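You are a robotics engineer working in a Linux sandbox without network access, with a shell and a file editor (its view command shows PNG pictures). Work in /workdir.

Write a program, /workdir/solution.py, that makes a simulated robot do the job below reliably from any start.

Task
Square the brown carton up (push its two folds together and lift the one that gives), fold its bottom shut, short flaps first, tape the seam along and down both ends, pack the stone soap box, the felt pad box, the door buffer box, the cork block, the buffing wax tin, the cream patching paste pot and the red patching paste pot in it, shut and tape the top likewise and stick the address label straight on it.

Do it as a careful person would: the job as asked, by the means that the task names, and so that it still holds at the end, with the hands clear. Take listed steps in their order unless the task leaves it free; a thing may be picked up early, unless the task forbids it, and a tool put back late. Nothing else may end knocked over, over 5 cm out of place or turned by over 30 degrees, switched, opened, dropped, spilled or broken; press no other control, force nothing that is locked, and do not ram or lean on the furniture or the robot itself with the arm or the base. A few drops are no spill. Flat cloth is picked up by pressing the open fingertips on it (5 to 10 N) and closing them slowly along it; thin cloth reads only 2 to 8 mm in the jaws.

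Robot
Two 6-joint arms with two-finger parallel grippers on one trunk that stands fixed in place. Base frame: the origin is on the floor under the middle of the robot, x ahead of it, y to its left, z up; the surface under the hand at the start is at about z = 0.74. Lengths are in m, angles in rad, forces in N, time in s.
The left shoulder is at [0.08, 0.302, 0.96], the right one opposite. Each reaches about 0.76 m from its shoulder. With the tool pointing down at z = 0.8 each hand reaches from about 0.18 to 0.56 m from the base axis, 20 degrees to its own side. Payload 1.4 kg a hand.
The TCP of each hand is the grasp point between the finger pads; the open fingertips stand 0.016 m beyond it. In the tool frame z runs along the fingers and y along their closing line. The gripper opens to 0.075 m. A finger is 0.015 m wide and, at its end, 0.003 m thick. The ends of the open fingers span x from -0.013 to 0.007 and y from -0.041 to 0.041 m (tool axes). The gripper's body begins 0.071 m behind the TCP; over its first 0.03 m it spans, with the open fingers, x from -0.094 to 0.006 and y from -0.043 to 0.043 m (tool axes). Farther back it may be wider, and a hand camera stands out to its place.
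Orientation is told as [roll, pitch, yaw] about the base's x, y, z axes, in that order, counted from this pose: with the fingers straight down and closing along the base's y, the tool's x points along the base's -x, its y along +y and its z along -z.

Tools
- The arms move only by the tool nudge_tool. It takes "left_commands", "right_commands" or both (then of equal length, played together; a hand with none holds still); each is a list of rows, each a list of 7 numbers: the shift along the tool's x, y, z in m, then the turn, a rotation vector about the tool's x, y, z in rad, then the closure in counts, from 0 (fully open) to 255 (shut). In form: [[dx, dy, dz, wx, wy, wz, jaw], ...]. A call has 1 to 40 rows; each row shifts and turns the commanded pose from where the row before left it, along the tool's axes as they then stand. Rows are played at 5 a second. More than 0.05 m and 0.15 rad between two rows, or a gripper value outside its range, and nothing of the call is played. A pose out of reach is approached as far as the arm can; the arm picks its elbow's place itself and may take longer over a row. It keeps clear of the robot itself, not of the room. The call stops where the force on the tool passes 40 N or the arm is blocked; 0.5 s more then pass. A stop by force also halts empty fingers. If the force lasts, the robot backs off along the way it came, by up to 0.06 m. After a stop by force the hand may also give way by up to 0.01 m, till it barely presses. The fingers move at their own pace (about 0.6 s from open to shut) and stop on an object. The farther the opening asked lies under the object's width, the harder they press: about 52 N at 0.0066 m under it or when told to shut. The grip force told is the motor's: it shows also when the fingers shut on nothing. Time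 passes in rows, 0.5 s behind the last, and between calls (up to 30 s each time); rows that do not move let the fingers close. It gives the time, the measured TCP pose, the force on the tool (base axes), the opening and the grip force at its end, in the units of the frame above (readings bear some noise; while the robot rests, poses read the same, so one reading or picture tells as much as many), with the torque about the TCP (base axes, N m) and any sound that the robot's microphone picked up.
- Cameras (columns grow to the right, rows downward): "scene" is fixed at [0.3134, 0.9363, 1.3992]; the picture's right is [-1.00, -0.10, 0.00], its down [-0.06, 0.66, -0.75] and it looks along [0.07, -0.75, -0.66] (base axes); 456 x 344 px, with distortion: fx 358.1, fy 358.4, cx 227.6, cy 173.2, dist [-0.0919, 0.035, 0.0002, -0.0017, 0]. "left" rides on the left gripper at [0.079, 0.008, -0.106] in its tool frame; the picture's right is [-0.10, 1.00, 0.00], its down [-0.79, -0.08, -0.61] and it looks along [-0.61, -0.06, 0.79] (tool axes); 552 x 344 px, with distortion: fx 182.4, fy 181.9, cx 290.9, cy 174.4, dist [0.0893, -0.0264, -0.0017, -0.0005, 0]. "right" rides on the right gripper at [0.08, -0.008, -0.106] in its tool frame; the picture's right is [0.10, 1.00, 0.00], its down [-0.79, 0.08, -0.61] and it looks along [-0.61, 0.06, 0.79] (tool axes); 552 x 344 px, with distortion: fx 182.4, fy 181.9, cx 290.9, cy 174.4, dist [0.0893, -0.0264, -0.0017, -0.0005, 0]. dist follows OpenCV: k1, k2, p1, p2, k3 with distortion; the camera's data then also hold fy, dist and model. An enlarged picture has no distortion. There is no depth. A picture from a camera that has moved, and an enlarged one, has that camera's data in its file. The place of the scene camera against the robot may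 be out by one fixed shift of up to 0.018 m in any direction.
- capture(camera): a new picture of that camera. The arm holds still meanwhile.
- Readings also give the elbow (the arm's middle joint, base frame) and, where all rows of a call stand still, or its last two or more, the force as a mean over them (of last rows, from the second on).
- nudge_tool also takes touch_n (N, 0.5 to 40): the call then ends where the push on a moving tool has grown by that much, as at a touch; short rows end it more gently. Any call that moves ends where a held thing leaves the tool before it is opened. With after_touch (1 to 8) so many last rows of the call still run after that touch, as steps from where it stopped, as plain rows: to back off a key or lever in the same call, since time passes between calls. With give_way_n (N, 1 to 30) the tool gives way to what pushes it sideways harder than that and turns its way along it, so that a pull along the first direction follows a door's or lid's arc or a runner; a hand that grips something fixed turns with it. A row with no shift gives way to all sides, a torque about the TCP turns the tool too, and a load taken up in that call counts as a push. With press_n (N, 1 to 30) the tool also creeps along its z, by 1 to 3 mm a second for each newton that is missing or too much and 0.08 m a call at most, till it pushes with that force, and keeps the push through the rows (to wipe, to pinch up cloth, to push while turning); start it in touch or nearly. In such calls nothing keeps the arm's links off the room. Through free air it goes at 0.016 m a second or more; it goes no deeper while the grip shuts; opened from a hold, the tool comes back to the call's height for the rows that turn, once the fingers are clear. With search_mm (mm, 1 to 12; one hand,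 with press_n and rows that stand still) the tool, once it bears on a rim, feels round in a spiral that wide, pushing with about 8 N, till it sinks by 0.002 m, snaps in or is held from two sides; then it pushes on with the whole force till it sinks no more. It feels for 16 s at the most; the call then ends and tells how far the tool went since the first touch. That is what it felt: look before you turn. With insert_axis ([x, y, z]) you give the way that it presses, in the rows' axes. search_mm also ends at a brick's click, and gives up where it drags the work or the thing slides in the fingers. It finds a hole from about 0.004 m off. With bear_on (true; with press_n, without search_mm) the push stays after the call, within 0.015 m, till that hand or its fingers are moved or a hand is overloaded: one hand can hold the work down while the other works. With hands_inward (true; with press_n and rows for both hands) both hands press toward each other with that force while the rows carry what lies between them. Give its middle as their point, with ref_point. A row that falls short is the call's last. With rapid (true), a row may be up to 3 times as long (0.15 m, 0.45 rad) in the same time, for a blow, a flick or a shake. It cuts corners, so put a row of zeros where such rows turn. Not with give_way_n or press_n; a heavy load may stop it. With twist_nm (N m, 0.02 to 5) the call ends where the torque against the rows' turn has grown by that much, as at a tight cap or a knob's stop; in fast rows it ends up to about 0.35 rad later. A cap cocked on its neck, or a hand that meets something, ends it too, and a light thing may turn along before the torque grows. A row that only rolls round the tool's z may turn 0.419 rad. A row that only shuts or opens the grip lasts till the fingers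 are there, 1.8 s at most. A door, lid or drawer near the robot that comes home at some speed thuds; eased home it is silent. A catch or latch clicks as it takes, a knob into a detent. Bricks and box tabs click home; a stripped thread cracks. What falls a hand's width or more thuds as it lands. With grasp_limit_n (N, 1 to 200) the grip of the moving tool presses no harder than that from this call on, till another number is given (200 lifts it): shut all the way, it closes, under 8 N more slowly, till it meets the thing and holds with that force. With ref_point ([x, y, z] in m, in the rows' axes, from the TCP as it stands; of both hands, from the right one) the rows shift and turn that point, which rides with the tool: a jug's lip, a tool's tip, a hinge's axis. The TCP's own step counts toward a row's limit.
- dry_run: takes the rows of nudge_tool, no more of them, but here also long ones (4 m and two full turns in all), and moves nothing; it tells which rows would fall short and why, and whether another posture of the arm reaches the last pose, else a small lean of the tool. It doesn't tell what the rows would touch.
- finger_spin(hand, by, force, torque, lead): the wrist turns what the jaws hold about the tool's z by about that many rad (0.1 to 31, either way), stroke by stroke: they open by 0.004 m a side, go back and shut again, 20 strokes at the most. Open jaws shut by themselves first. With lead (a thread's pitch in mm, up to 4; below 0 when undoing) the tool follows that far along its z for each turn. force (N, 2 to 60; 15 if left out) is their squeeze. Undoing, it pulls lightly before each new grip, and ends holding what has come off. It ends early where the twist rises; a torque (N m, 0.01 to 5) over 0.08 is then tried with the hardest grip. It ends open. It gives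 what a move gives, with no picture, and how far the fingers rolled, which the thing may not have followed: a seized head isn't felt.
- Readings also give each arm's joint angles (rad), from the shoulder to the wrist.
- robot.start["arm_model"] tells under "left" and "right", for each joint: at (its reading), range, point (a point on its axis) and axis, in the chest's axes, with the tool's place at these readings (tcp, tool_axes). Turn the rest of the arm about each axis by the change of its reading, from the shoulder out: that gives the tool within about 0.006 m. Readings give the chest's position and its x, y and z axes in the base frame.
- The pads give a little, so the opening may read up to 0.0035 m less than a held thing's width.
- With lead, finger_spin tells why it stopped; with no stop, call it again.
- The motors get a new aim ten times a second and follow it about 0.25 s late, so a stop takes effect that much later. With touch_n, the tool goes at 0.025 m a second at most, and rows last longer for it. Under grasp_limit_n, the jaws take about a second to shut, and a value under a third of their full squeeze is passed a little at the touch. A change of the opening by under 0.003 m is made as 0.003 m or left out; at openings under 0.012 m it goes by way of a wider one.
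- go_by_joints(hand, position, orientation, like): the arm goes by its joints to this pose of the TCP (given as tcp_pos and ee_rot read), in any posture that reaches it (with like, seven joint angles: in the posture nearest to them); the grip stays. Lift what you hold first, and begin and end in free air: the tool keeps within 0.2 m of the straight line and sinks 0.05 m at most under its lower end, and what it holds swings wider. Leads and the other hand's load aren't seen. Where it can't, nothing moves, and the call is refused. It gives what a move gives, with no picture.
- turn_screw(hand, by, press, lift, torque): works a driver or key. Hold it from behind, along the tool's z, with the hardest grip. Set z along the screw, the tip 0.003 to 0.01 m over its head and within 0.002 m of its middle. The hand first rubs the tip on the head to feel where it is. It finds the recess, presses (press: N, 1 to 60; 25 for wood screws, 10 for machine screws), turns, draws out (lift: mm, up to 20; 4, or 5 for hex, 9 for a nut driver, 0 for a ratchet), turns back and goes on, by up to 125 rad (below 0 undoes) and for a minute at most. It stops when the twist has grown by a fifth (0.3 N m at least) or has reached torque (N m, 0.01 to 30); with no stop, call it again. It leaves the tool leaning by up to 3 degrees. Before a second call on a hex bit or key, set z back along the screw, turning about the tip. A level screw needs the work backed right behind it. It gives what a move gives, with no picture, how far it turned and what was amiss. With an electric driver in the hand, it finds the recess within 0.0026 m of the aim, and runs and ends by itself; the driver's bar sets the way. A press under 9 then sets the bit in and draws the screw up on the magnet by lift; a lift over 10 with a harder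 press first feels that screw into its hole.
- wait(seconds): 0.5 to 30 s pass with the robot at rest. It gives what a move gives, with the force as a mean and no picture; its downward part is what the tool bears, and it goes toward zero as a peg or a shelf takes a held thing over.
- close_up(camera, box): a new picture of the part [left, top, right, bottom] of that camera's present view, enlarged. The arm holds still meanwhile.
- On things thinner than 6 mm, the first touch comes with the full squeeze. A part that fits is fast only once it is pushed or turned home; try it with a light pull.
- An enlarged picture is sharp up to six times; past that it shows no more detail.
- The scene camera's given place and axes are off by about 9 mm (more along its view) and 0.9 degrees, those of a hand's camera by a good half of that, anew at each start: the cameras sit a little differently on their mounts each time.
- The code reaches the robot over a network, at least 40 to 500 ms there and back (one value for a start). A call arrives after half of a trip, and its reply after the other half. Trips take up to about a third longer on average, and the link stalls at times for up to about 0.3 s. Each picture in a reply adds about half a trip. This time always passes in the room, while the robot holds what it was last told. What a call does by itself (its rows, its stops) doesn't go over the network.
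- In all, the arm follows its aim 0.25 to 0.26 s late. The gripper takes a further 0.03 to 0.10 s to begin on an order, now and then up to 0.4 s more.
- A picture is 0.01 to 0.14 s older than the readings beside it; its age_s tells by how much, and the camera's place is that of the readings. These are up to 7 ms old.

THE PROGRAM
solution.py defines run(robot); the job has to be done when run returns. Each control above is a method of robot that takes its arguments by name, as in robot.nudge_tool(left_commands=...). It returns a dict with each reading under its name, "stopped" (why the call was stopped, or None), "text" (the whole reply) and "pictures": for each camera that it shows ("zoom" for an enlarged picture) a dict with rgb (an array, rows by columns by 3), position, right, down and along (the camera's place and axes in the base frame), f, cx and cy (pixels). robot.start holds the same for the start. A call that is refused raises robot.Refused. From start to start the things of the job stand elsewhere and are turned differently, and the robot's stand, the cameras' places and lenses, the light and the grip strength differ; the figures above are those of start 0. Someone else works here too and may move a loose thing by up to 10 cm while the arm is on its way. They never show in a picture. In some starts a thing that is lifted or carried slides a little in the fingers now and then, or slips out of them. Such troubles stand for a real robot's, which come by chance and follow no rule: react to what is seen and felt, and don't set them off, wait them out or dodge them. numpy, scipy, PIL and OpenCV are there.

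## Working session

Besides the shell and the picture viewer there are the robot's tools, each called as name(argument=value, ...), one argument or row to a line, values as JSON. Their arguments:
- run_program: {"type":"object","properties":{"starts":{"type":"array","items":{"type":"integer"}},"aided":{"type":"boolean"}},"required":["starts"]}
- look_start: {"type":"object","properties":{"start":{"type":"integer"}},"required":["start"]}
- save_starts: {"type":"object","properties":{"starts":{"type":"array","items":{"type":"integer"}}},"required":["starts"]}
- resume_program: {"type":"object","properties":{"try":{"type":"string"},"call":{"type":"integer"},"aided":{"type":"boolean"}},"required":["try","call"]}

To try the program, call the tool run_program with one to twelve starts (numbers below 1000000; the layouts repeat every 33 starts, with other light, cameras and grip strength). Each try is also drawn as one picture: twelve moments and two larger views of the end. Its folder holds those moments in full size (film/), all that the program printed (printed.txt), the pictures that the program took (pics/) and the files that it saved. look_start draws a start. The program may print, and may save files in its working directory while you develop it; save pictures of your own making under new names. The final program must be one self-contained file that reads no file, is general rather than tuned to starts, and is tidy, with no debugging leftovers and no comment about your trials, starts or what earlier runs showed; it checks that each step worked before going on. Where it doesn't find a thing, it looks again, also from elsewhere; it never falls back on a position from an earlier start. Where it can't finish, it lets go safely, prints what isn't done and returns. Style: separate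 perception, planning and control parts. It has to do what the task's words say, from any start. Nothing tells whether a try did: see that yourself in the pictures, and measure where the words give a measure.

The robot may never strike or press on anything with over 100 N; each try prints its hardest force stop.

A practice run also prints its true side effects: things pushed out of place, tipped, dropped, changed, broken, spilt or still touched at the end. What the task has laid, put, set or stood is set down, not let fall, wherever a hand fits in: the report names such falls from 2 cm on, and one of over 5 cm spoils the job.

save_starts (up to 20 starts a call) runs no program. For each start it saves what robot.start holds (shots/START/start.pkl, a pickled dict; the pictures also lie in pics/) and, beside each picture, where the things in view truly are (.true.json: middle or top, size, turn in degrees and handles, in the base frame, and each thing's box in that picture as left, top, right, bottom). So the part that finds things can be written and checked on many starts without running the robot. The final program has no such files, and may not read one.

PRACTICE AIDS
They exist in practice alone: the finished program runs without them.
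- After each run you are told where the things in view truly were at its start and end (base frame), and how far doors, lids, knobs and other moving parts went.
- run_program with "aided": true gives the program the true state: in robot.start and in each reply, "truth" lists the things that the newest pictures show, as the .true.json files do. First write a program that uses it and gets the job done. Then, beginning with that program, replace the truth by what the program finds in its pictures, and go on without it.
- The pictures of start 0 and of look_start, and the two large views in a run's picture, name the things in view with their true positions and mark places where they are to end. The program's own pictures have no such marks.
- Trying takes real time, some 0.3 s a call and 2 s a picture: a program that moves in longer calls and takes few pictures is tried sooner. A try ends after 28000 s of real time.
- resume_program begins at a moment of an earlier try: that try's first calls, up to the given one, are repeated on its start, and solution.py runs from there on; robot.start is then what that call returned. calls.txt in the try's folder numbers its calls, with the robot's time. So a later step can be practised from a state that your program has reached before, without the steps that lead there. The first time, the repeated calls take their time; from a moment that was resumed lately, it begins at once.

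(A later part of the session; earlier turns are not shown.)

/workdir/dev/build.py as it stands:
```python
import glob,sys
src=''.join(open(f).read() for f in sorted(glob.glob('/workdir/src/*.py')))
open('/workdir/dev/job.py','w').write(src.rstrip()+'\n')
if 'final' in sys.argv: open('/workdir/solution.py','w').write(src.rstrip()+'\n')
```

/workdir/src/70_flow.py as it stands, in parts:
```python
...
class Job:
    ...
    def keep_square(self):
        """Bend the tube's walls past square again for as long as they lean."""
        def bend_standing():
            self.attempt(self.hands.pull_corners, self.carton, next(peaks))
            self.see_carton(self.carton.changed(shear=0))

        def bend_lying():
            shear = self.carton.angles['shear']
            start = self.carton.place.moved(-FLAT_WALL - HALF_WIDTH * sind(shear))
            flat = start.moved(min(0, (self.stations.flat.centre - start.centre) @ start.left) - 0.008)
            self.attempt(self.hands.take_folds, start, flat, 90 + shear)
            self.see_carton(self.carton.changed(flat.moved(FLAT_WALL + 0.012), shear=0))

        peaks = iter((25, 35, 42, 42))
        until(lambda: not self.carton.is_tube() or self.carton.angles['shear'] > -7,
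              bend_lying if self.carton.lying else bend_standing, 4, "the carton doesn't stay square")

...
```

resume_program(
  try="121_start108",
  call=162,
  aided=true,
)

```text
start 108: the program ran to its end; ended at 386 s after 45 calls; force stops 0; side effects: none; picture: runs/127_start108/film.png
truly, at the start (base frame, m): stone soap box middle [0.429, 0.272, 0.754], turned -140.0 degrees; brown carton inside top [0.454, -0.024, 0.818], turned -98.0 degrees; felt pad box middle [0.559, 0.254, 0.756], turned 136.0 degrees; door buffer box middle [0.51, 0.42, 0.752], turned 135.0 degrees; cork block middle [0.682, 0.232, 0.753], turned 36.0 degrees; buffing wax tin middle [0.374, 0.162, 0.755], turned 38.0 degrees; patching paste pot middle [0.417, 0.404, 0.76], turned 57.0 degrees; patching paste pot middle [0.702, 0.341, 0.76], turned -101.0 degrees; address label middle [0.611, -0.557, 0.815], turned -79.0 degrees; brown carton back bottom flap middle [0.389, -0.166, 0.751], turned to 0.0 degrees (shut 90.0, open 0.0); brown carton front bottom flap middle [0.41, -0.018, 0.742], turned to 0.0 degrees (shut 90.0, open 0.0); brown carton right bottom flap middle [0.388, -0.202, 0.744], turned to -0.0 degrees (shut 90.0, open 0.0); brown carton left bottom flap middle [0.419, 0.016, 0.748], turned to 0.0 degrees (shut 90.0, open 0.0); brown carton back wall middle [0.477, -0.179, 0.751], turned to 178.0 degrees (shut 90.0, open 0.0); brown carton right wall middle [0.472, -0.214, 0.744], turned to 2.0 degrees (shut 90.0, open 0.0); brown carton left wall middle [0.503, 0.005, 0.748], turned to 2.0 degrees (shut 90.0, open 0.0)
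truly, at the end (base frame, m): brown carton middle [0.34, -0.03, 0.866], turned -77.0 degrees; stone soap box middle [0.415, 0.33, 0.754], turned -175.0 degrees; brown carton inside top [0.415, -0.013, 0.911], turned -77.0 degrees; felt pad box middle [0.513, 0.328, 0.756], turned -175.0 degrees; cork block middle [0.764, 0.238, 0.753], turned 42.0 degrees; buffing wax tin middle [0.359, 0.453, 0.755], turned 87.0 degrees; patching paste pot middle [0.417, 0.404, 0.76], turned 57.0 degrees; patching paste pot middle [0.702, 0.341, 0.76], turned -101.0 degrees; address label middle [0.611, -0.557, 0.815], turned -79.0 degrees; brown carton front bottom flap middle [0.339, -0.03, 0.955], turned to -1.4 degrees (shut 90.0, open 0.0); brown carton left bottom flap middle [0.4, 0.063, 0.911], turned to 93.2 degrees (shut 90.0, open 0.0); brown carton left wall middle [0.39, 0.099, 0.866], turned to 92.3 degrees (shut 90.0, open 0.0); brown carton right bottom flap middle [0.429, -0.082, 0.911], turned to 93.4 degrees (shut 90.0, open 0.0); brown carton right wall middle [0.439, -0.119, 0.866], turned to 92.3 degrees (shut 90.0, open 0.0); brown carton back bottom flap middle [0.49, 0.011, 0.955], turned to -1.4 degrees (shut 90.0, open 0.0); brown carton left top flap middle [0.39, 0.099, 0.782], turned to -0.0 degrees (shut 90.0, open 0.0)
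truly, parts that move: brown carton back bottom flap turns from 90 (shut) to 0 (open) degrees: 0 at the start, -3.2 to 0 on the way, -1.4 at the end; brown carton front bottom flap turns from 90 (shut) to 0 (open) degrees: 0 at the start, -2.7 to 0.4 on the way, -1.4 at the end; brown carton right bottom flap turns from 90 (shut) to 0 (open) degrees: -0 at the start, -2.9 to 154 on the way, 93.4 at the end; brown carton left bottom flap turns from 90 (shut) to 0 (open) degrees: 0 at the start, -3.2 to 153.1 on the way, 93.2 at the end; brown carton back wall turns from 90 (shut) to 0 (open) degrees: 178 at the start, 72.2 to 178 on the way, 87.7 at the end; brown carton right wall turns from 90 (shut) to 0 (open) degrees: 2 at the start, 2 to 107.8 on the way, 92.3 at the end; brown carton left wall turns from 90 (shut) to 0 (open) degrees: 2 at the start, 2 to 107.8 on the way, 92.3 at the end; brown carton back top flap turns from 90 (shut) to 0 (open) degrees: 0 at the start, 0 to 0 on the way, 0 at the end
```

```bash
cd /workdir; cat runs/127_*/log.txt | cut -c1-190; ls runs/127_*/v | grep s_
```

```text
#166 t=296  .6 L[455,81,979] e[-3,0,-1] F[5,-3,2] w22 R[385,-87,977] e[0,2,-3] F[6,5,3] w22 W=77.8 |[342,-9,866] y-76 t90
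#168 t=298  .12 L[463,101,978] e[-3,-1,-2] F[7,-4,3] w22 R[378,-109,979] e[1,2,-2] F[6,5,4] w22 |[343,-18,866] y-81 t90
#170 t=300  .18 L[469,116,978] e[-2,1,-3] F[4,-5,1] w22 R[372,-126,979] e[0,-2,-2] F[6,5,2] w22 W=105.2 bbf=-3 |[346,-30,866] y-87 t90
#172 t=301  .24 L[470,118,978] e[-2,2,-2] F[4,-4,1] w22 R[372,-127,979] e[1,-1,-2] F[6,5,2] w22 W=106.8 bbf=-3 fbf=-3 lbf=-3 rbf=-3 |[347,-31,866] y-87 t90
#175 t=311  .6 L[468,112,978] e[0,6,-2] F[3,0,0] w22 R[370,-119,981] e[-5,-4,0] F[-6,-4,-3] w22 W=103.4 |[345,-24,866] y-87 t90
#177 t=313  .12 L[463,92,984] e[2,3,4] F[-6,5,-4] w22 R[379,-99,982] e[-3,-1,1] F[-5,-4,-3] w22 W=99.6 |[344,-20,866] y-86 t90
#179 t=315  .18 L[451,75,1029] e[1,0,-2] F[6,-2,4] w22 R[389,-80,1032] e[0,2,1] F[5,2,3] w22 W=99.6 |[344,-20,866] y-86 t90
#182 t=318 see<bend_standing bottom  (419,-3,4.0) s10 0.89/e0.66/v0.83 err(-12,1,-0.0) W=99.6 |[344, -20, 866] y-86 t90
#187 squeeze 0.3 W=97.0 
#191 t=337 see<slide bottom  (420,-2,13.7) s4 0.87/e0.63/v0.84 0.87/e0.62/v0.84 err(-4,4,0.2) |[350, -23, 866] y-76 t90
#207 t=385 see<bend bottom  (425,-3,13.7) l90 r94 0.82/e0.56/v0.90 err(-2,-1,0.2) lbf=93 rbf=93 |[350, -23, 866] y-76 t90
166_s_play.pkl
166_s_play.png
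168_s_play.pkl
168_s_play.png
170_s_play.pkl
170_s_play.png
172_s_play.pkl
172_s_play.png
175_s_play.pkl
175_s_play.png
177_s_play.pkl
177_s_play.png
179_s_play.pkl
179_s_play.png
```

```bash
cd /workdir; sed -i 's/peaks = iter((25, 35, 42, 42))/peaks = iter((18, 26, 34, 42))/' src/70_flow.py; cat src/30_calibration.py src/40_eyes.py | head -420
```

```text
# ======================================================================================================================
# Perception
# ======================================================================================================================

FINGER_BOX = [200, 110, 380, 222]                # the part of a hand picture that holds the fingertips
FINGER_MARK = np.array([0.0058, 0.003, 0.016])    # what shows as a finger's end, from its pad's face (tool axes)


class Chart:
    """A level grid for pictures seen from straight above: rows run toward the robot, columns to its right."""

    def __init__(self, xs, ys, cell):
        self.x, self.y, self.cell = xs[1], ys[1], cell
        self.shape = int((xs[1] - xs[0]) / cell), int((ys[1] - ys[0]) / cell)

    def place(self, column, row, z):
        return np.stack(np.broadcast_arrays(self.x - row * self.cell, self.y - column * self.cell, z), -1)

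    def points(self, z):
        rows, columns = np.indices(self.shape)
        return self.place(columns, rows, z)

    def cells(self, points):
        points = np.asarray(points, float)
        return np.stack([self.y - points[..., 1], self.x - points[..., 0]], -1) / self.cell


def lit(view):
    """The pixels that aren't the black of the fingers or of the label feeder."""
    value = cv2.GaussianBlur(view.rgb.max(2), (0, 0), 1)
    return value > 0.5 * np.percentile(value, 75)


class Grain:
    """Spots of the bench's grain in one hand picture: their places as first guessed, their looks and their rays."""

    def __init__(self, view):
        reach = 1.3 * (view.position[2] - BENCH)
        x, y = view.position[:2]
        chart = Chart((max(0.2, x - reach), min(0.85, x + reach)), (y - reach, y + reach), 0.001)
        points = chart.points(BENCH)
        clear = cv2.erode(lit(view).astype(np.uint8), np.ones((7, 7), np.uint8), borderValue=0)
        mask = view.sample(points, clear) * (np.hypot(points[..., 0] - x, points[..., 1] - y) < reach)
        image = view.sample(points, np.ascontiguousarray(view.rgb[..., 2]), cv2.INTER_CUBIC)
        sift = cv2.SIFT_create(contrastThreshold=0.015)
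        spots = {spot.pt: cv2.KeyPoint(*spot.pt, spot.size, 0, spot.response, spot.octave)
                 for spot in sift.detect(image, mask) if spot.size < 20}
        spots, self.looks = sift.compute(image, list(spots.values()))
        places = np.array([chart.place(spot.pt[0] - 0.25, spot.pt[1] - 0.25, BENCH) for spot in spots]).reshape(-1, 3)
        self.view, self.rays = view, (places - view.position) @ view.axes

    def places(self):
        rays = self.rays @ self.view.axes.T
        return (self.view.position + rays * (BENCH - self.view.position[2]) / rays[:, 2:])[:, :2]

    def shared_with(self, other, within):
        """The rays, in both pictures, of well spread spots that both show; None if there are too few."""
        if min(len(self.rays), len(other.rays)) < 12:
            return None
        here, there = self.places(), other.places()
        apart = cdist(here, there)
        mine, theirs = np.flatnonzero(apart.min(1) < within), np.flatnonzero(apart.min(0) < 0.06)
        if min(len(mine), len(theirs)) < 12:
            return None
        apart, a, b = apart[np.ix_(mine, theirs)], self.looks[mine], other.looks[theirs]
        unlike = np.where(apart < max(within, 0.03), (a ** 2).sum(1)[:, None] + (b ** 2).sum(1) - 2 * a @ b.T, 1e8)
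        best, second = np.partition(unlike, 1, axis=1)[:, :2].T
        choice = unlike.argmin(1)
        good = np.flatnonzero((best < 0.6 * second) & (best < 280 ** 2) & (apart[np.arange(len(mine)), choice] < within))
        good = good[np.argsort(best[good])]
        good = good[np.unique(np.round(here[mine[good]] / 0.02), axis=0, return_index=True)[1]]
        mine, theirs = mine[good], theirs[choice[good]]
        if len(mine) >= 8 and within > 0.01:
            fits = cv2.findHomography(here[mine], there[theirs], cv2.RANSAC, 0.0012)[1]
            kept = np.flatnonzero(fits) if fits is not None else []
            mine, theirs = mine[kept], theirs[kept]
        return (self.rays[mine], other.rays[theirs]) if len(mine) >= 8 else None


def finger_ends(view):
    """(tool point, ray) for each fingertip that stands clear in an enlarged picture of FINGER_BOX."""
    value = cv2.GaussianBlur(view.rgb.max(2).astype(np.float32), (0, 0), 0.7)
    found = []
    for side in (-1, 1) if view.opening > 0.01 else (0,):
        mark = FINGER_MARK * [1, side, 1] + Y * side * view.opening / 2
        position, axes = view.tool
        column, row = view.project(position + axes @ mark).round().astype(int)
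        top, left = max(row - 45, 0), max(column - 45, 0)
        patch = value[top:row + 60, left:column + 46]
        dark = patch < np.percentile(patch, 8) + 0.3 * (np.percentile(patch, 70) - np.percentile(patch, 8))
        parts = cv2.connectedComponents(dark.astype(np.uint8), connectivity=4)[1]
        if not parts[-1].any():
            continue
        rows, columns = np.nonzero(parts == np.bincount(parts[-1][parts[-1] > 0]).argmax())
        end = rows <= rows.min() + 3
        if rows.min() > 2 and np.ptp(columns[end]) < 22 and np.ptp(columns[rows <= rows.min() + 15]) < 34:
            found.append((mark, view.local_rays([left + columns[end].mean(), top + rows.min()])[0]))
    return found


class Calibration:
    """Finds how the arms truly stand: pictures taken from many postures have to agree on the bench's grain."""

    # For each arm: joint offsets, give under load, play, and the camera's shift and turn on its mount.
    SPREAD = np.concatenate([rad([3.0] * 6), rad([0.01, 0.03, 0.15, 0.12, 0.3, 0.06]), rad([0.01] + [0.1] * 5),
                             [0.007, 0.003, 0.008], rad([0.6] * 3)])
    POSTURE_SPREAD = rad(0.15)

    def __init__(self, arms):
        self.arms = arms
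        self.views, self.grains, self.pairs, self.marks = [], [], [], []
        self.moved = np.zeros(48)

    def add(self, view):
        self.views.append(view)
        self.grains.append(Grain(view))

    def add_fingers(self, view):
        ends = finger_ends(view)
        self.marks += [(view.camera, mark, ray) for mark, ray in ends]
        return len(ends)

    def camera(self, view, own):
        """A picture's camera pose, and its motion (shift at the origin, turn) for each unknown that bears on it."""
        arm = self.arms[view.camera]
        weight, exerted = joint_torques(arm.hand, view.joints, view.loads)
        pivots, joint_axes, (tcp, axes) = chain(arm.hand, view.joints + arm.bending(view.joints, view.loads)[0] + own)
        position = tcp + axes @ arm.mount[0]
        joints = np.vstack([np.cross(pivots, joint_axes).T, joint_axes.T])
        mount = np.block([[axes, np.cross(position, axes.T).T], [np.zeros((3, 3)), axes]])
        moment = weight - exerted
        motion = np.hstack([joints, joints * moment, joints * np.tanh(moment / 0.05), mount, joints])
        return position, axes @ arm.mount[1], motion

    @staticmethod
    def on_bench(camera, rays):
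        position, axes, motion = camera
        rays = rays @ axes.T
        rays = rays / rays[:, 2:]
        points = position + rays * (BENCH - position[2])
        shifts = motion[None, :3] + np.cross(motion[3:].T[None], points[:, None]).transpose(0, 2, 1)
        return points[:, :2], shifts[:, :2] - rays[:, :2, None] * shifts[:, 2:]

    def solve(self):
        """Sets the arms' models. Returns the usual gap left between two pictures of one spot."""
        own = np.zeros((len(self.views), 6))
        for within, rounds in ((0.09, 10), (0.005, 5), (0.003, 4)):
            pairs = [(i, j, self.grains[i].shared_with(self.grains[j], within))
                     for i, j in itertools.combinations(range(len(self.views)), 2)]
            self.pairs = [(i, j, *shared) for i, j, shared in pairs if shared]
            if not self.pairs:
                return np.inf
            gap = self.adjust(own, within / 3, rounds)
        return gap

    def adjust(self, own, first_gap, rounds):
        count = len(self.views)
        spread = np.concatenate([self.SPREAD, self.SPREAD, np.full(6 * count, self.POSTURE_SPREAD)])
        columns = [np.r_[24 * HANDS.index(view.camera) + np.arange(24), 48 + 6 * i + np.arange(6)]
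                   for i, view in enumerate(self.views)]
        for step in range(rounds):
            normal = np.diag(1 / spread ** 2)
            pull = np.concatenate([self.moved, own.ravel()]) / spread ** 2
            cameras = [self.camera(view, own[i]) for i, view in enumerate(self.views)]
            gaps = []
            for i, j, rays_i, rays_j in self.pairs:
                (a, motion_a), (b, motion_b) = self.on_bench(cameras[i], rays_i), self.on_bench(cameras[j], rays_j)
                gaps.append(np.linalg.norm(a - b, axis=1))
                scale = max(0.0006, first_gap * 0.55 ** step)
                trust = 1 / (0.0012 * (1 + (gaps[-1] / scale) ** 2)) * min(1.0, 0.004 / scale)
                rows = (np.concatenate([motion_a, -motion_b], 2) * trust[:, None, None]).reshape(-1, 60)
                used = np.concatenate([columns[i], columns[j]])
                np.add.at(normal, np.ix_(used, used), rows.T @ rows)
                np.add.at(pull, used, rows.T @ ((a - b) * trust[:, None]).ravel())
            for hand, mark, ray in self.marks:
                position, axes = self.arms[hand].mount
                way = unit(axes @ ray)
                across = np.eye(3) - np.outer(way, way)
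                gap = across @ (position - mark)
                rows = np.hstack([across, np.cross(np.eye(3), way).T * (way @ (mark - position))])
                trust = 1 / (0.0003 ** 2 * (1 + (scale < 0.003) * (norm(gap) / 0.001) ** 2))
                used = 24 * HANDS.index(hand) + np.arange(18, 24)
                normal[np.ix_(used, used)] += trust * rows.T @ rows
                pull[used] += trust * rows.T @ gap
            change = -np.linalg.solve(normal, pull)
            self.moved += change[:48]
            own += change[48:].reshape(-1, 6)
            for hand, part in zip(HANDS, change[:48].reshape(2, 24)):
                arm = self.arms[hand]
                arm.offset, arm.give, arm.play = arm.offset + part[:6], arm.give + part[6:12], arm.play + part[12:18]
                arm.mount = arm.mount[0] + part[18:21], turned(part[21:]) @ arm.mount[1]
        for i, view in enumerate(self.views):
            view.position, view.axes = self.camera(view, own[i])[:2]
            shift, turn = self.arms[view.camera].mount
            view.tool = view.position - view.axes @ turn.T @ shift, view.axes @ turn.T
        return float(np.median(np.concatenate(gaps)))


# How colours stand against the bench's: logs of (brightness, red over green, green over blue), and their spreads.
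COLOURS = {
    'bench': ((0, 0, 0), (0.2, 0.04, 0.055)),
    'card': ((-0.22, 0.11, 0.145), (0.25, 0.035, 0.04)),
    'orange': ((-0.3, 0.33, 0.56), (0.35, 0.08, 0.13)),
    'red': ((-1.08, 1.07, -0.08), (0.35, 0.2, 0.12)),
    'paper': ((0.28, -0.15, -0.25), (0.2, 0.04, 0.05)),
    'blue': ((-0.2, -0.57, -0.47), (0.35, 0.18, 0.12)),
    'green': ((-0.2, -0.46, 0.33), (0.35, 0.14, 0.17)),
    'white': ((0.24, -0.12, -0.21), (0.2, 0.035, 0.045)),
    'cork': ((-0.3, 0.04, -0.04), (0.35, 0.07, 0.08)),
    'yellow': ((0.08, 0.03, 0.58), (0.25, 0.06, 0.14)),
    'cream': ((0.26, -0.11, -0.16), (0.2, 0.035, 0.045)),
    'clay': ((-0.66, 0.61, 0.04), (0.3, 0.14, 0.1)),
}
DIRECTIONS = 8
PLAIN_EDGE = 0.12        # what an edge's strength is taken for where it can't be seen


def tones(view, blur):
    return np.log(cv2.GaussianBlur(view.rgb.astype(np.float32), (0, 0), blur) + 10)


class Sight:
    """A hand picture made ready for matching: its edges by direction, its colours, and what the robot hides of it."""

    def __init__(self, view, bench_tone):
        self.view, self.bench_tone = view, bench_tone
        dark = cv2.dilate((~lit(view)).astype(np.uint8), np.ones((7, 7), np.uint8))
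        hull = hand_hull(view.opening)[1:]
        own = self.shadow_of(view.tool[0] + hull[:, :3] @ view.tool[1].T, hull[:, 3] + 0.004)
        self.clear = 1 - (own & dark | self.shadow_of(*view.other_arm))
        self.clear[[0, -1]], self.clear[:, [0, -1]] = 0, 0
        tone = tones(view, 0.7)
        across, down = (cv2.Sobel(tone, cv2.CV_32F, *order, scale=1 / 8) for order in ((1, 0), (0, 1)))
        xx, xy, yy = (across * across).mean(2), (across * down).mean(2), (down * down).mean(2)
        steep = [np.sqrt(np.maximum(xx * sind(way) ** 2 - 2 * xy * sind(way) * cosd(way) + yy * cosd(way) ** 2, 0))
                 for way in np.arange(DIRECTIONS) * 180 / DIRECTIONS]
        strengths = [np.maximum(steep[i] - steep[i - DIRECTIONS // 2], 0) for i in range(DIRECTIONS)]
        self.edges = np.vstack([255 * np.where(self.clear, strength / (strength + 0.03), PLAIN_EDGE)
                                for strength in strengths]).astype(np.uint8)
        self.likenesses = {}

    def taken_from(self, tool):
        """The same picture, as if the hand had been at this pose."""
        sight, turn = copy.copy(self), tool[1] @ self.view.tool[1].T
        sight.view = view = copy.copy(self.view)
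        view.tool, view.position, view.axes = tool, tool[0] + turn @ (view.position - view.tool[0]), turn @ view.axes
        return sight

    def raised(self, rise):
        return self.taken_from(shifted(self.view.tool, Z * rise))

    def shadow_of(self, middles, radii):
        """The pixels that these balls cover."""
        rows, columns = self.view.rgb.shape[:2]
        grid = np.stack(np.meshgrid(np.arange(2, columns, 4), np.arange(2, rows, 4)), -1)
        rays = self.view.local_rays(grid) @ self.view.axes.T
        offsets = middles - self.view.position
        along = rays @ offsets.T / np.linalg.norm(rays, axis=1)[:, None]
        covered = ((along > 0) & ((offsets ** 2).sum(1) - along ** 2 < radii ** 2)).any(1)
        return cv2.resize(covered.reshape(grid.shape[:2]).astype(np.uint8), (columns, rows), interpolation=cv2.INTER_NEAREST)

    def colours(self, blur=1.0):
        red, green, blue = cv2.split(tones(self.view, blur) - self.bench_tone)
        return np.dstack([green, red - green, green - blue])

    def likeness(self, colour):
        """For each pixel, from 0 to 255, how like this colour it is. A channel near its top may truly be brighter."""
        if colour not in self.likenesses:
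            middle, spread = np.float32(COLOURS[colour])
            off = (self.colours(2.5 if colour == 'cork' else 1.0) - middle) / spread
            unclipped = np.clip((255 - np.float32(self.view.rgb[..., [1, 0, 1]])) / 20, 0.35, 1)
            likeness = self.clear / (1 + ((np.where(off < 0, off * unclipped, off) ** 2).sum(2) / 4) ** 2)
            if colour == 'cork':
                speckle = cv2.GaussianBlur(np.abs(tones(self.view, 0.6) - tones(self.view, 1.5))[..., 1], (0, 0), 1.6)
                likeness = np.sqrt(likeness) * np.clip((speckle - 0.03) / 0.06, 0, 1)
            self.likenesses[colour] = (255 * likeness).astype(np.uint8)
        return self.likenesses[colour]

    def sharpness(self, points):
        """Pixels per millimetre on a level face at these points; zero where they are hidden or seen too flatly."""
        rays = points - self.view.position
        steepness = -rays[..., 2] / np.linalg.norm(rays, axis=-1)
        scale = self.view.lens[0, 0] / 1000 / np.maximum(rays @ self.view.axes[:, 2], 0.05)
        return self.view.sample(points, self.clear) * np.where(steepness > 0.4, scale * steepness, 0)


class Shape:
    """A thing's faces and edges in its own axes (far, left, z), as points to look for in pictures."""

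    def __init__(self, spacing):
        self.spacing = spacing
        self.triangles, self.edges, self.patches, self.around = [], [], {}, []

    def edge(self, a, b):
        count = max(1, round(norm(b - a) / self.spacing))
        self.edges += [(a + (b - a) * (i + 0.5) / count, unit(b - a)) for i in range(count)]

    def face(self, corners, colour=None, edges=None):
        """A flat convex face. Its edges are numbered by their first corners; all show unless some are given."""
        corners = np.asarray(corners, float)
        middle, following = corners.mean(0), np.roll(corners, -1, 0)
        self.triangles += [(corners[0], a, b) for a, b in zip(corners[1:-1], corners[2:])]
        for i in range(len(corners)) if edges is None else edges:
            self.edge(corners[i], following[i])
        if colour:
            rim = np.vstack([corners, (corners + following) / 2])[::1 + len(corners) // 8]
            self.patches.setdefault(colour, []).extend([*(middle + 0.8 * (rim - middle)), *(middle + 0.45 * (rim - middle))[::2]])
        return self

    def prism(self, outline, low, high, colour, margin=0.007):
        """An upright solid on an outline of (far, left) corners, with nothing of its colour for a margin round it."""
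        foot, top = (np.column_stack([outline, np.full(len(outline), z)]) for z in (low, high))
        boxy = len(outline) == 4
        self.face(top, colour)
        for i in range(len(outline)):
            self.face([foot[i - 1], foot[i], top[i], top[i - 1]], colour if colour == 'cork' else None, (0, 1) if boxy else (0,))
            outward = unit(top[i - 1] + top[i] - 2 * top.mean(0)) * margin
            self.around += [(colour, level[i - 1] + (level[i] - level[i - 1]) * part + outward)
                            for level in (foot, top) for part in ((0.15, 0.5, 0.85) if boxy else (0.5,))]
        return self

    def sheet(self, corners, colour, edges, margin=0.01):
        """A face of one colour, which ends at those of its edges that show."""
        corners = np.asarray(corners, float)
        self.face(corners, colour, edges)
        for i in edges:
            a, b = corners[i], corners[(i + 1) % len(corners)]
            outward = unit(cross(b - a, cross(b - a, corners.mean(0) - a))) * margin
            self.around += [(colour, a + (b - a) * part + outward) for part in (0.15, 0.5, 0.85)]
        return self

    def first_hits(self, eye, points):
        """How far toward each point, as a part of the way, the line of sight first meets the thing."""
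        a, b, c = np.array(self.triangles).transpose(1, 0, 2) - eye
        rays, normals = points - eye, np.cross(b - a, c - a)
        sides = np.sign([rays @ np.cross(p, q).T for p, q in ((a, b), (b, c), (c, a))])
        parts = (a * normals).sum(1) / (rays @ normals.T + 1e-15)
        return np.where((np.abs(sides.sum(0)) == 3) & (parts > 0), parts, np.inf).min(1)

    def seen_from(self, eye):
        """What shows from there: points of edges with their directions, and (colour, points on it, points beside it)."""
        def showing(points):
            return (1 - self.first_hits(eye, points)) * np.linalg.norm(points - eye, axis=1) < 0.002

        edges = np.array(self.edges)
        patches = []
        for colour, points in self.patches.items():
            points, beside = np.array(points), np.array([point for like, point in self.around if like == colour]).reshape(-1, 3)
            patches.append((colour, points[showing(points)], beside[np.isinf(self.first_hits(eye, beside))]))
        return edges[showing(edges[:, 0])], patches


def rectangle(far, left, half_far, half_left):
    return np.array([far, left]) + np.array([[1, 1], [-1, 1], [-1, -1], [1, -1]]) * [half_far, half_left]


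def circle(radius):
    return np.array([heading(turn)[:2] for turn in range(0, 360, 18)]) * radius * 1.008


class Match:
    """How well a shape fits some pictures, at places near a first guess."""

    def __init__(self, shape, sights, place):
        self.place = place
        self.radius = max(np.hypot(point[0], point[1]) for point, _ in shape.edges)
        self.weights = np.array([0.15, 1.2] if 'cork' in shape.patches else [1, 0.5])     # speckles are all edges
        self.parts = []
        for sight in sights:
            eye = about_z(-rad(place.yaw)) @ (sight.view.position - at_height(place.centre, 0))
            self.parts.append((sight, *shape.seen_from(eye)))

    def scores(self, shifts, yaw, blur):
        """For each shift: the strength of its edges, the fit of its colours, and the part of its edges in view."""
        turn, total = about_z(rad(yaw)).T, np.zeros((3, len(shifts)))
        for sight, edges, patches in self.parts:
            view, (rows, columns) = sight.view, sight.clear.shape
            middles = (at_height(self.place.centre, 0) + shifts - view.position) @ view.axes

            def sampled(image, points, layers=0):
                pixels = np.clip(view.pixels(middles[:, None] + points @ turn @ view.axes), 0, [columns - 1, rows - 1])
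                pixels[..., 1] += layers * rows
                return cv2.remap(image, pixels.astype(np.float32), None, cv2.INTER_LINEAR).mean(1) if len(points) else 0

            ends = [view.pixels(middles.mean(0) + (edges[:, 0] + edges[:, 1] * step) @ turn @ view.axes) for step in (0, 0.002)]
            ways = np.round(np.arctan2(*(ends[1] - ends[0]).T[::-1]) / np.pi * DIRECTIONS) % DIRECTIONS
            share = len(edges) / max(6, sum(len(part[1]) for part in self.parts))
            total[0] += share * sampled(blur(sight), edges[:, 0], ways) / 255
            for colour, on, beside in patches:
                total[1] += share * (sampled(sight.likeness(colour), on) - sampled(sight.likeness(colour), beside)) / 255 / len(patches)
            total[2] += share * sampled(sight.clear, edges[:, 0])
        return total

    def best(self, reach, swing, step):
        """The best place within reach and swing (degrees), tried in steps of that length."""
        grid = np.arange(-np.ceil(reach / step), np.ceil(reach / step) + 1) * step
        shifts = np.array([(x, y, 0) for x in grid for y in grid if np.hypot(x, y) <= reach + step])
        count = int(np.ceil(rad(swing) * self.radius / step))
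        yaws = self.place.yaw + np.linspace(-swing, swing, 2 * count + 1)
        blurred = {}

        def blur(sight):
            if sight not in blurred:
                pixels = step * sight.view.lens[0, 0] / norm(sight.view.position - self.place.centre)
                blurred[sight] = cv2.GaussianBlur(sight.edges, (0, 0), max(0.8, 0.45 * pixels))
            return blurred[sight]

        scores = np.array([self.scores(shifts, yaw, blur) for yaw in yaws])
        i, k = np.unravel_index(np.argmax(self.weights @ scores[:, :2]), (len(yaws), len(shifts)))
        return Found(Place(self.place.centre + shifts[k], yaws[i]), *scores[i, :, k], self.weights)


class Found:
    """Where a shape fits best, and how well, counting only what is in view."""

    def __init__(self, place, edges, colours, in_view, weights):
        self.place, self.in_view = place, in_view
        self.edges = (edges - PLAIN_EDGE * (1 - in_view)) / max(in_view, 0.3)
        self.colours = colours / max(in_view, 0.3)
        self.score = weights @ [self.edges, self.colours]
```

```bash
cd /workdir; cat src/30_calibration.py src/40_eyes.py | tail -n +421; cd dev; python3 build.py; awk 'length>120' job.py | wc -l; awk 'length>130' job.py | wc -l; python3 -m pyflakes job.py 2>&1 | head; python3 -m pycodestyle --max-line-length=140 job.py 2>&1 | head -5
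```

```text
        self.rise = 0.0

    def beats(self, score):
        return self.score > score and self.in_view > 0.45


def fit(shape, sights, place, reach, swing):
    """Coarse to fine, the best place of a shape within reach and swing (degrees) of a guess."""
    step = min(reach / 4, max(0.006, reach / 14))
    while True:
        match = Match(shape, sights, place)
        found = match.best(reach, swing, step)
        if step < 0.0008:
            return found
        place, reach, swing, step = found.place, 1.5 * step, min(swing, np.degrees(2 * step / match.radius)), step / 2.5


def fit_near(shape, sights, place, reach, swing):
    """The same from close by, where a thing's size also tells how much higher the hand is than it reads."""
    best = fit(shape, sights, place, reach, swing)
    for rise in (-0.008, -0.004, 0.004, 0.008, 0.012, 0.016):
        found = fit(shape, [sight.raised(rise) for sight in sights], best.place, reach, swing)
        found.rise = rise
        best = max(best, found, key=lambda one: one.score - 6 * abs(one.rise))
    return best


def clearest(sights, point, count):
    """The pictures that show the surroundings of a point best."""
    points = point + np.array([[heading(turn) * 0.035 for turn in range(0, 360, 45)]])
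    sharpness = [sight.sharpness(points).mean() * (sight.sharpness(points) > 0).mean() ** 2 for sight in sights]
    return [sights[i] for i in np.argsort(sharpness)[::-1][:count] if sharpness[i] > 0.25 * max(sharpness)]


def colour_chart(sights, colour, chart, z):
    """How like a colour each cell of the chart is at that height, and whether it was seen at all."""
    points = chart.points(z)
    total, weights = np.zeros((2, *chart.shape))
    for sight in sights:
        weight = sight.sharpness(points)
        total += weight * sight.view.sample(points, sight.likeness(colour)) / 255
        weights += weight
    return total / np.maximum(weights, 1e-3), weights > 0


def bench_tone(views):
    """The bench's usual colour in these pictures of one camera, taken from its sides, where the carton isn't."""
    points = Chart((0.3, 0.7), (-0.55, 0.55), 0.006).points(BENCH)
    seen = [view.sample(points, tones(view, 1))[(view.sample(points, lit(view).astype(np.uint8)) > 0) & (np.abs(points[..., 1]) > 0.25) &
                                                (np.linalg.norm(points - view.position, axis=2) < 2 * (view.position[2] - BENCH))]
            for view in views]
    return np.median(np.vstack(seen), 0).astype(np.float32)


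class Figure:
    """What is looked for: a shape, and the level patch of one colour that gives it away.

    swing is how far it may be turned, and turns lists (turn from the patch, swing about that) to try its shape at."""

    def __init__(self, shape, colour, patch, z, swing, turns):
        self.shape, self.colour, self.patch, self.z, self.swing, self.turns = shape, colour, patch, z, swing, turns

    def guesses(self, sights, chart, allowed):
        """The allowed places on a chart where such a patch stands out, the clearest first."""
        likeness = colour_chart(sights, self.colour, chart, self.z)[0].astype(np.float32)
        radius = np.linalg.norm(self.patch, axis=1).max()
        half = int(1.45 * radius / chart.cell) + 2
        yaws = np.arange(-self.swing, self.swing + 1, 7.5) if len(self.patch) == 4 else [0]
        contrasts = []
        for turn in yaws:
            corners = -(self.patch @ about_z(rad(turn))[:2, :2].T)[:, ::-1] / chart.cell
            inside, all_round = (cv2.fillConvexPoly(np.zeros((2 * half + 1,) * 2, np.float32),
                                                    np.int32(16 * (half + corners * grown)), 1, shift=4) for grown in (0.92, 1.45))
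            ring = all_round - inside
            contrasts.append(cv2.filter2D(likeness, -1, inside / inside.sum() - ring / ring.sum(), borderType=cv2.BORDER_CONSTANT))
        most = np.max(contrasts, 0) * allowed(chart.points(BENCH))
        rows, columns = np.nonzero((most == cv2.dilate(most, np.ones((half, half)))) & (most > max(0.04, 0.2 * most.max())))
        return [Place(chart.place(columns[i], rows[i], BENCH), yaws[np.argmax(contrasts, 0)[rows[i], columns[i]]])
                for i in np.argsort(-most[rows, columns])]

    def candidates(self, sights, chart, allowed, count):
        found = []
        for guess in self.guesses(sights, chart, allowed)[:count]:
            best = clearest(sights, at_height(guess.centre, self.z), 6)
            fits = [fit(self.shape, best, Place(guess.centre, guess.yaw + turn), 4 * chart.cell, min(self.swing, swing))
                    for turn, swing in self.turns]
            found.append(max(fits, key=lambda one: one.score * one.in_view))
        return found


def block_figure(outline, low, high, colour, swing, spacing, margin=0.007):
    turns = [(turn, 22) for turn in range(0, 180, 45 if swing == 90 else 180)]
    return Figure(Shape(spacing).prism(outline, low, high, colour, margin), colour, outline, high, swing, turns)


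def label_figure(z):
    return block_figure(rectangle(0, 0, LABEL_LENGTH / 2, LABEL_WIDTH / 2), z - 0.0002, z, 'paper', 75, 0.012)


def gun_figure():
    shape = Shape(0.014).prism(circle(ROLL), BENCH + 0.005, ROLL_TOP, 'orange')
    shape.patches['orange'] = [at_height(point, ROLL_TOP) for point in circle((ROLL + HUB) / 2)]
    shape.face([at_height(point, ROLL_TOP + 0.002) for point in circle(HUB)], 'red')
    shape.prism(rectangle(-0.126, HANDLE_LEFT, 0.064, 0.0115), HANDLE_HEIGHT - 0.008, HANDLE_HEIGHT + 0.017, 'red', 0.009)
    return Figure(shape, 'red', circle(HUB), ROLL_TOP, 180, [(turn, 45) for turn in range(0, 360, 90)])


FIGURES = {good: block_figure(circle(good.width / 2) if good.round else rectangle(0, 0, good.length / 2, good.width / 2),
                              BENCH, BENCH + good.height, good.colour, 0 if good.round else 90, 0.008) for good in GOODS}
FIGURES['flat'] = block_figure(rectangle(0, 0, WALL / 2 + FLAP, FLAT_HALF), BENCH + 0.003, BENCH + 0.007, 'card', 60, 0.02, 0.012)
FIGURES['gun'], FIGURES['label'] = gun_figure(), label_figure(FEEDER_TOP)


def find_things(things, sights, allowed, enough):
    """The allowed places of those things that these pictures show well enough, the best fits first and one to a place."""
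    candidates = []
    for thing in things:
        if thing == 'flat':
            chart = Chart((0.1, 0.85), (-0.45, 0.55), 0.006)
        else:
            chart = Chart((0.18, 0.86), (-0.25, 0.72) if thing in GOODS else (-0.75, 0.25), 0.004)
        candidates += [(thing, found) for found in FIGURES[thing].candidates(sights, chart, allowed, 8 if thing in GOODS else 3)]
    places = {}
    for thing, found in sorted(candidates, key=lambda candidate: -candidate[1].score):
        if (thing not in places and found.beats(enough) and allowed(found.place.centre) and
                all(norm(found.place.centre - other.centre) > 0.03 for other in places.values())):
            places[thing] = found.place
    return places


def bench_shape():
    """The bench's near edge and ends, from the middle of that edge."""
    shape = Shape(0.03)
    for side in (-1, 1):
        for corners in ([(0, side * 0.2), (0, side * BENCH_HALF), (0.04, side * BENCH_HALF), (0.04, side * 0.2)],
                        [(0, side * BENCH_HALF), (0.45, side * BENCH_HALF), (0.45, side * 0.61), (0, side * 0.61)]):
            shape.sheet([at_height(corner, BENCH) for corner in corners], 'bench', (0,), 0.02)
    return shape


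def board_shape():
    """The leaflet that leans at the back of the bench, from the middle of its lower edge."""
    half = BOARD_LENGTH / 2
    corners = [(0, -half, BENCH), (0, half, BENCH), (BOARD_LEAN, half, BOARD_TOP), (BOARD_LEAN, -half, BOARD_TOP)]
    return Shape(0.025).sheet(corners, 'paper', range(4), 0.015)


def carton_shape(carton, flap=None):
    """The whole carton, or only one flap's free edge and the card just inside it, as far as the rest lets that be seen."""
    shape = Shape(0.012 if flap else 0.02)
    for name, corners, edges in carton.panels():
        if not flap:
            shape.sheet(corners, 'card', edges)
            continue
        shape.face(corners, None, (2,) if name == flap else ())
        if name == flap:
            a, b, c, d = np.array(corners)
            shape.patches['card'] = [a + (b - a) * part + (d - a) * out for part in np.linspace(0.1, 0.9, 7) for out in (0.75, 0.88)]
    return shape


def fit_carton(carton, sights, reach, swing, flaps):
    """The carton as these pictures show it, and how well it fits. flaps gives the range of those whose angle isn't known."""
    def placed(trials, reach, swing):
        fits = [(trial, fit(carton_shape(trial), sights, trial.place, reach, swing)) for trial in trials]
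        trial, found = max(fits, key=lambda pair: pair[1].score)
        return trial.changed(found.place), found

    def flap_score(name, angle):
        return Match(carton_shape(carton.changed(**{name: angle}), name), sights, carton.place).best(0, 0, 0.003).score

    tube = carton.is_tube()
    least = -80 if carton.lying and reach > 0.1 else -32
    carton, found = placed([carton.changed(shear=shear) for shear in (range(least, 17, 8) if tube else [0])], reach, swing)
    for _ in range(2):
        for name, (low, high) in flaps.items():
            carton = carton.changed(**{name: max(np.arange(low, high + 1, 2), key=lambda angle: flap_score(name, angle))})
        carton, found = placed([carton.changed(shear=carton.angles['shear'] + more) for more in ((0, -2, 2) if tube else [0])], 0.008, 3)
    return carton, found


def find_bench(sights):
    marks = (0.22, 0.45), (0.22, 0.25), (0.22, -0.35), (0.45, 0.65), (0.45, -0.65)
    place = fit(bench_shape(), [sight for mark in marks for sight in clearest(sights, at_height(mark, BENCH), 2)],
                Place((0.26, 0), 0), 0.13, 4).place
    return Bench(place.centre, place.yaw)


def find_board(sights):
    ahead = [sight for sight in sights if sight.view.axes[0, 2] > 0.55 and sight.view.position[2] > 0.98]
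    found = fit(board_shape(), ahead, Place((0.72, 0.03), 0), 0.3, 20)
    return Board(found.place) if found.edges > 0.4 else None


def in_slot(good, place, floor, sight):
    """Whether a picture into the carton shows a good standing on a floor of that height, at about this place."""
    return fit(FIGURES[good].shape, [sight.raised(BENCH - floor)], place, 0.025, min(FIGURES[good].swing, 20)).beats(0.4)


def gun_seat(first, sight):
    """How far the held gun has slid out along its handle since the first picture, and how many degrees it has drooped."""
    gun, roll = Place(ZERO, 0), Shape(0.004)
    for radius in (ROLL, HUB):
        roll.face([at_height(heading(turn) * radius, ROLL_TOP) for turn in range(0, 360, 5)])

    def best(picture, rises, droops):
        fits = [(fit(roll, [picture.taken_from(handle_pose(gun, True, (0, droop))).raised(rise)], gun, 0.028, 0), rise, droop)
                for rise in rises for droop in droops]
        return max(fits, key=lambda one: one[0].edges)

    before, rise, _ = best(first, np.arange(-8, 9) / 1000, [0])
    after, _, droop = best(sight, [rise], range(-8, 15))
    return np.array([(after.place.centre - before.place.centre) @ gun.far, droop])


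def tape_cover(carton, sight, side):
    """The part that is taped of the seam (side 0), or of the strip down the left (1) or the right end (-1).

    The tape is redder than the card beside it, whatever the light."""
    top = RIM[carton.end] + CARD
    if side:
        line = [(side * (HALF_LENGTH + CARD), top - down) for down in np.linspace(0.012, 0.036, 7)]
    else:
        line = [(left, top) for left in np.linspace(-0.1, 0.1, 21)]
    points = np.array([[carton.place.at(left, far, z) for far in (-0.055, -0.008, 0.008, 0.055)] for left, z in line])
    depth = sight.view.sample(points, sight.colours()[..., 1])
    seen = sight.view.sample(points, sight.clear).all(1)
    return float(np.mean((depth[:, 1:3].min(1) - depth[:, [0, 3]].mean(1) > 0.065)[seen])) if seen.mean() > 0.5 else 0.0


class Eyes:
    """The hand cameras, and the bench's colour as each of them sees it."""

    def __init__(self, rig, views):
        self.rig = rig
        self.bench_tones = {hand: bench_tone([view for view in views if view.camera == hand]) for hand in HANDS}

    def sight_of(self, view):
        return Sight(view, self.bench_tones[view.camera])

    def look(self, hand, middle=None, radius=0.0):
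        """A new picture, or one enlarged on a ball."""
        if middle is None:
            return self.sight_of(self.rig.look(hand))
        view = self.rig.placed(self.rig.lenses[hand])
        pixels = view.project(middle + radius * np.vstack([view.axes.T[:2], -view.axes.T[:2]]))
        size = np.array(view.rgb.shape[1::-1])
        return self.sight_of(self.rig.look(hand, [*np.clip(pixels.min(0), 0, size - 80), *np.clip(pixels.max(0), 80, size)]))

120
29
python3.13: No module named pyflakes
python3.13: No module named pycodestyle
```

```bash
cd /workdir; awk 'length>130 {print FILENAME":"FNR": "$0}' src/*.py; head -c 700 runs/127_start108/calls.txt; ls runs/127_start108 runs/127_start108/pics | head -30
```

```text
src/20_control.py:228:             reason = reply['stopped'] or next((f'out of reach: {text}' for key, text in reply.items() if 'out of reach' in key), '')
src/40_eyes.py:192:                 total[1] += share * (sampled(sight.likeness(colour), on) - sampled(sight.likeness(colour), beside)) / 255 / len(patches)
src/40_eyes.py:271:     seen = [view.sample(points, tones(view, 1))[(view.sample(points, lit(view).astype(np.uint8)) > 0) & (np.abs(points[..., 1]) > 0.25) &
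src/40_eyes.py:295:                                                     np.int32(16 * (half + corners * grown)), 1, shift=4) for grown in (0.92, 1.45))
src/40_eyes.py:297:             contrasts.append(cv2.filter2D(likeness, -1, inside / inside.sum() - ring / ring.sum(), borderType=cv2.BORDER_CONSTANT))
src/40_eyes.py:380:             shape.patches['card'] = [a + (b - a) * part + (d - a) * out for part in np.linspace(0.1, 0.9, 7) for out in (0.75, 0.88)]
src/40_eyes.py:400:         carton, found = placed([carton.changed(shear=carton.angles['shear'] + more) for more in ((0, -2, 2) if tube else [0])], 0.008, 3)
src/50_planning.py:177:         return easiest(hand, ([pose(hand, *step, pitch, *slant) for step in steps] for pitch in (15, 25, 5, 35, -5, 45, 55, 62)), 0.2)
src/50_planning.py:307:         return [easiest('left', ([pose(0, RIM['top'] + FLAP + 0.015, pitch)] for pitch in max(self.pitch, 5) + np.arange(0, 30, 5)))[0],
src/50_planning.py:316:          CREAM_POT: Slot(0.01, -0.035, BENCH + 0.037, 12, -14, on=FELT), RED_POT: Slot(0.005, 0.033, BENCH + 0.034, 12, 14, on=TIN)}
src/50_planning.py:321:     return easiest(hand, ([shifted(pose, Z * 0.035 + homeward(hand, pose[0]) * back)] for back in (0, 0.006, 0.012, 0.018)), 0.09)[0]
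src/50_planning.py:357:     """Shut fingertips on the top of a good that is too far off to be taken, and on toward the shoulder. None if they don't fit."""
src/50_planning.py:383:                     Grasp(good, 0 if grasp.turn % 180 == 90 else grasp.turn, SLOTS[good].pitch + 6, SLOTS[good].shift).taking(place),
src/50_planning.py:405:     balls = [(*point, 0.026) for point in circle(0.029)[::3]] + [(-0.045, 0.06, 0.022), (-0.057, 0.1, 0.02), (HANDLE_LEFT, -0.178, 0.014)]
src/50_planning.py:413:     spots = [Place((x, y), yaw) for x in np.arange(0.26, 0.6, 0.015) for y in np.arange(-0.66, -0.34, 0.015) for yaw in range(20, 101, 10)]
src/50_planning.py:478:     way = [with_point(carton.at(LABEL_LENGTH / 2 - free * cosd(angle), LABEL_ACROSS, RIM['top'] + CARD / 2 + free * sind(angle)), axes)
src/50_planning.py:494:     return with_point(carton.at(along, LABEL_ACROSS, RIM['top'] + CARD / 2 + up), pointing(-Z - carton.left * tand(lean), carton.left))
src/50_planning.py:511:     return within_reach('right', with_point(carton.at(-HALF_LENGTH - 0.12, -0.22, BENCH + 0.27), facing(carton.yaw - 5, 38), CAMERA))
src/60_job.py:133:         rig.play(rig.path('left').line(fold_stop(flat), rows=2, push=-Z * 3), self.travel('right', shifted(beside, Z * 0.04), FOLD_OPENING))
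src/60_job.py:135:         rig.play(rig.path('right').line(beside, rows=5).hold(3, push=-Z * 2).line(at_fold(angle), rows=5, push=(flat.left - Z) * 2))
src/60_job.py:139:         """Go on from the first angle until the walls stand; take the left hand away and hold them past square to set the creases."""
src/60_job.py:202:         flaps = {hand: Flap(hand, carton.place, RIM[carton.end], short, min(rests) if peak > 0 else max(rests), peak) for hand in HANDS}
src/60_job.py:324:         rig.play(rig.path('left').line(seam_pose(carton, 0.07, top + 0.04)).line(seam_pose(carton, 0.07, top), rows=8, push=-Z * 14))
src/60_job.py:361:             path.line(rub_pose(carton, along, 0.008, 20), rows=2).line(rub_pose(carton, along, 0, 20), rows=2).hold(3, push=-Z * 8)
src/70_flow.py:258:         zones = [self.stations.room] + [block_of('flat', self.places['flat'].toward(self.stations.flat, part)) for part in (0.3, 0.65)]
src/70_flow.py:351:         until(lambda: all(self.carton.angles[name] / enough > 1 for name in flaps), bend, 4, "the flaps don't stay where they are bent")
src/70_flow.py:354:         self.fold(SHORT_FLAPS, (self.stations.fold if self.carton.end == 'bottom' else self.stations.pack, 0.03, 9), 151, 20, 90, 78)
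src/70_flow.py:368:         until(lambda: self.carton.is_shut() and self.taped(), lay_tape, 7, "the tape doesn't lie along the seam and down both ends")
src/70_flow.py:385:         left, right = [self.eyes.look(hand, carton.place.at(0.05 * SIDE[hand], 0, RIM[carton.end] - 0.02), 0.16) for hand in HANDS]
1 2.0 s nudge_tool
2 2.0 s capture
3 2.3 s close_up
4 2.4 s capture
5 2.7 s close_up
6 6.3 s nudge_tool
7 6.4 s capture
8 6.6 s close_up
9 6.7 s capture
10 7.0 s close_up
11 9.9 s nudge_tool
12 10.1 s capture
13 10.6 s capture
14 10.9 s close_up
15 13.5 s nudge_tool
16 13.6 s capture
17 13.8 s capture
18 17.5 s nudge_tool
19 17.6 s capture
20 17.9 s capture
21 20.4 s nudge_tool
22 20.5 s capture
23 20.8 s capture
24 23.4 s nudge_tool
25 23.4 s capture
26 23.9 s capture
27 26.2 s nudge_tool
28 26.2 s capture
29 26.5 s capture
30 30.3 s nudge_tool
31 30.4 s capture
32 30.7 s capture
33 35.2 s nudge_tool
34 35.3 s capture
35 35.7 s capture
36 38.5 s nudge_tool
37 38.6 s capture
38 38.9 s capturruns/127_start108:
calls.txt
film
film.png
log.txt
pics
printed.txt
solution.py
v

runs/127_start108/pics:
194_zoom.json
194_zoom.png
198_scene.json
198_scene.png
200_scene.json
200_scene.png
202_scene.json
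202_scene.png
204_scene.json
204_scene.png
207_scene.json
207_scene.png
209_scene.json
209_scene.png
211_scene.json
211_scene.png
213_zoom.json
213_zoom.png
214_zoom.json
```

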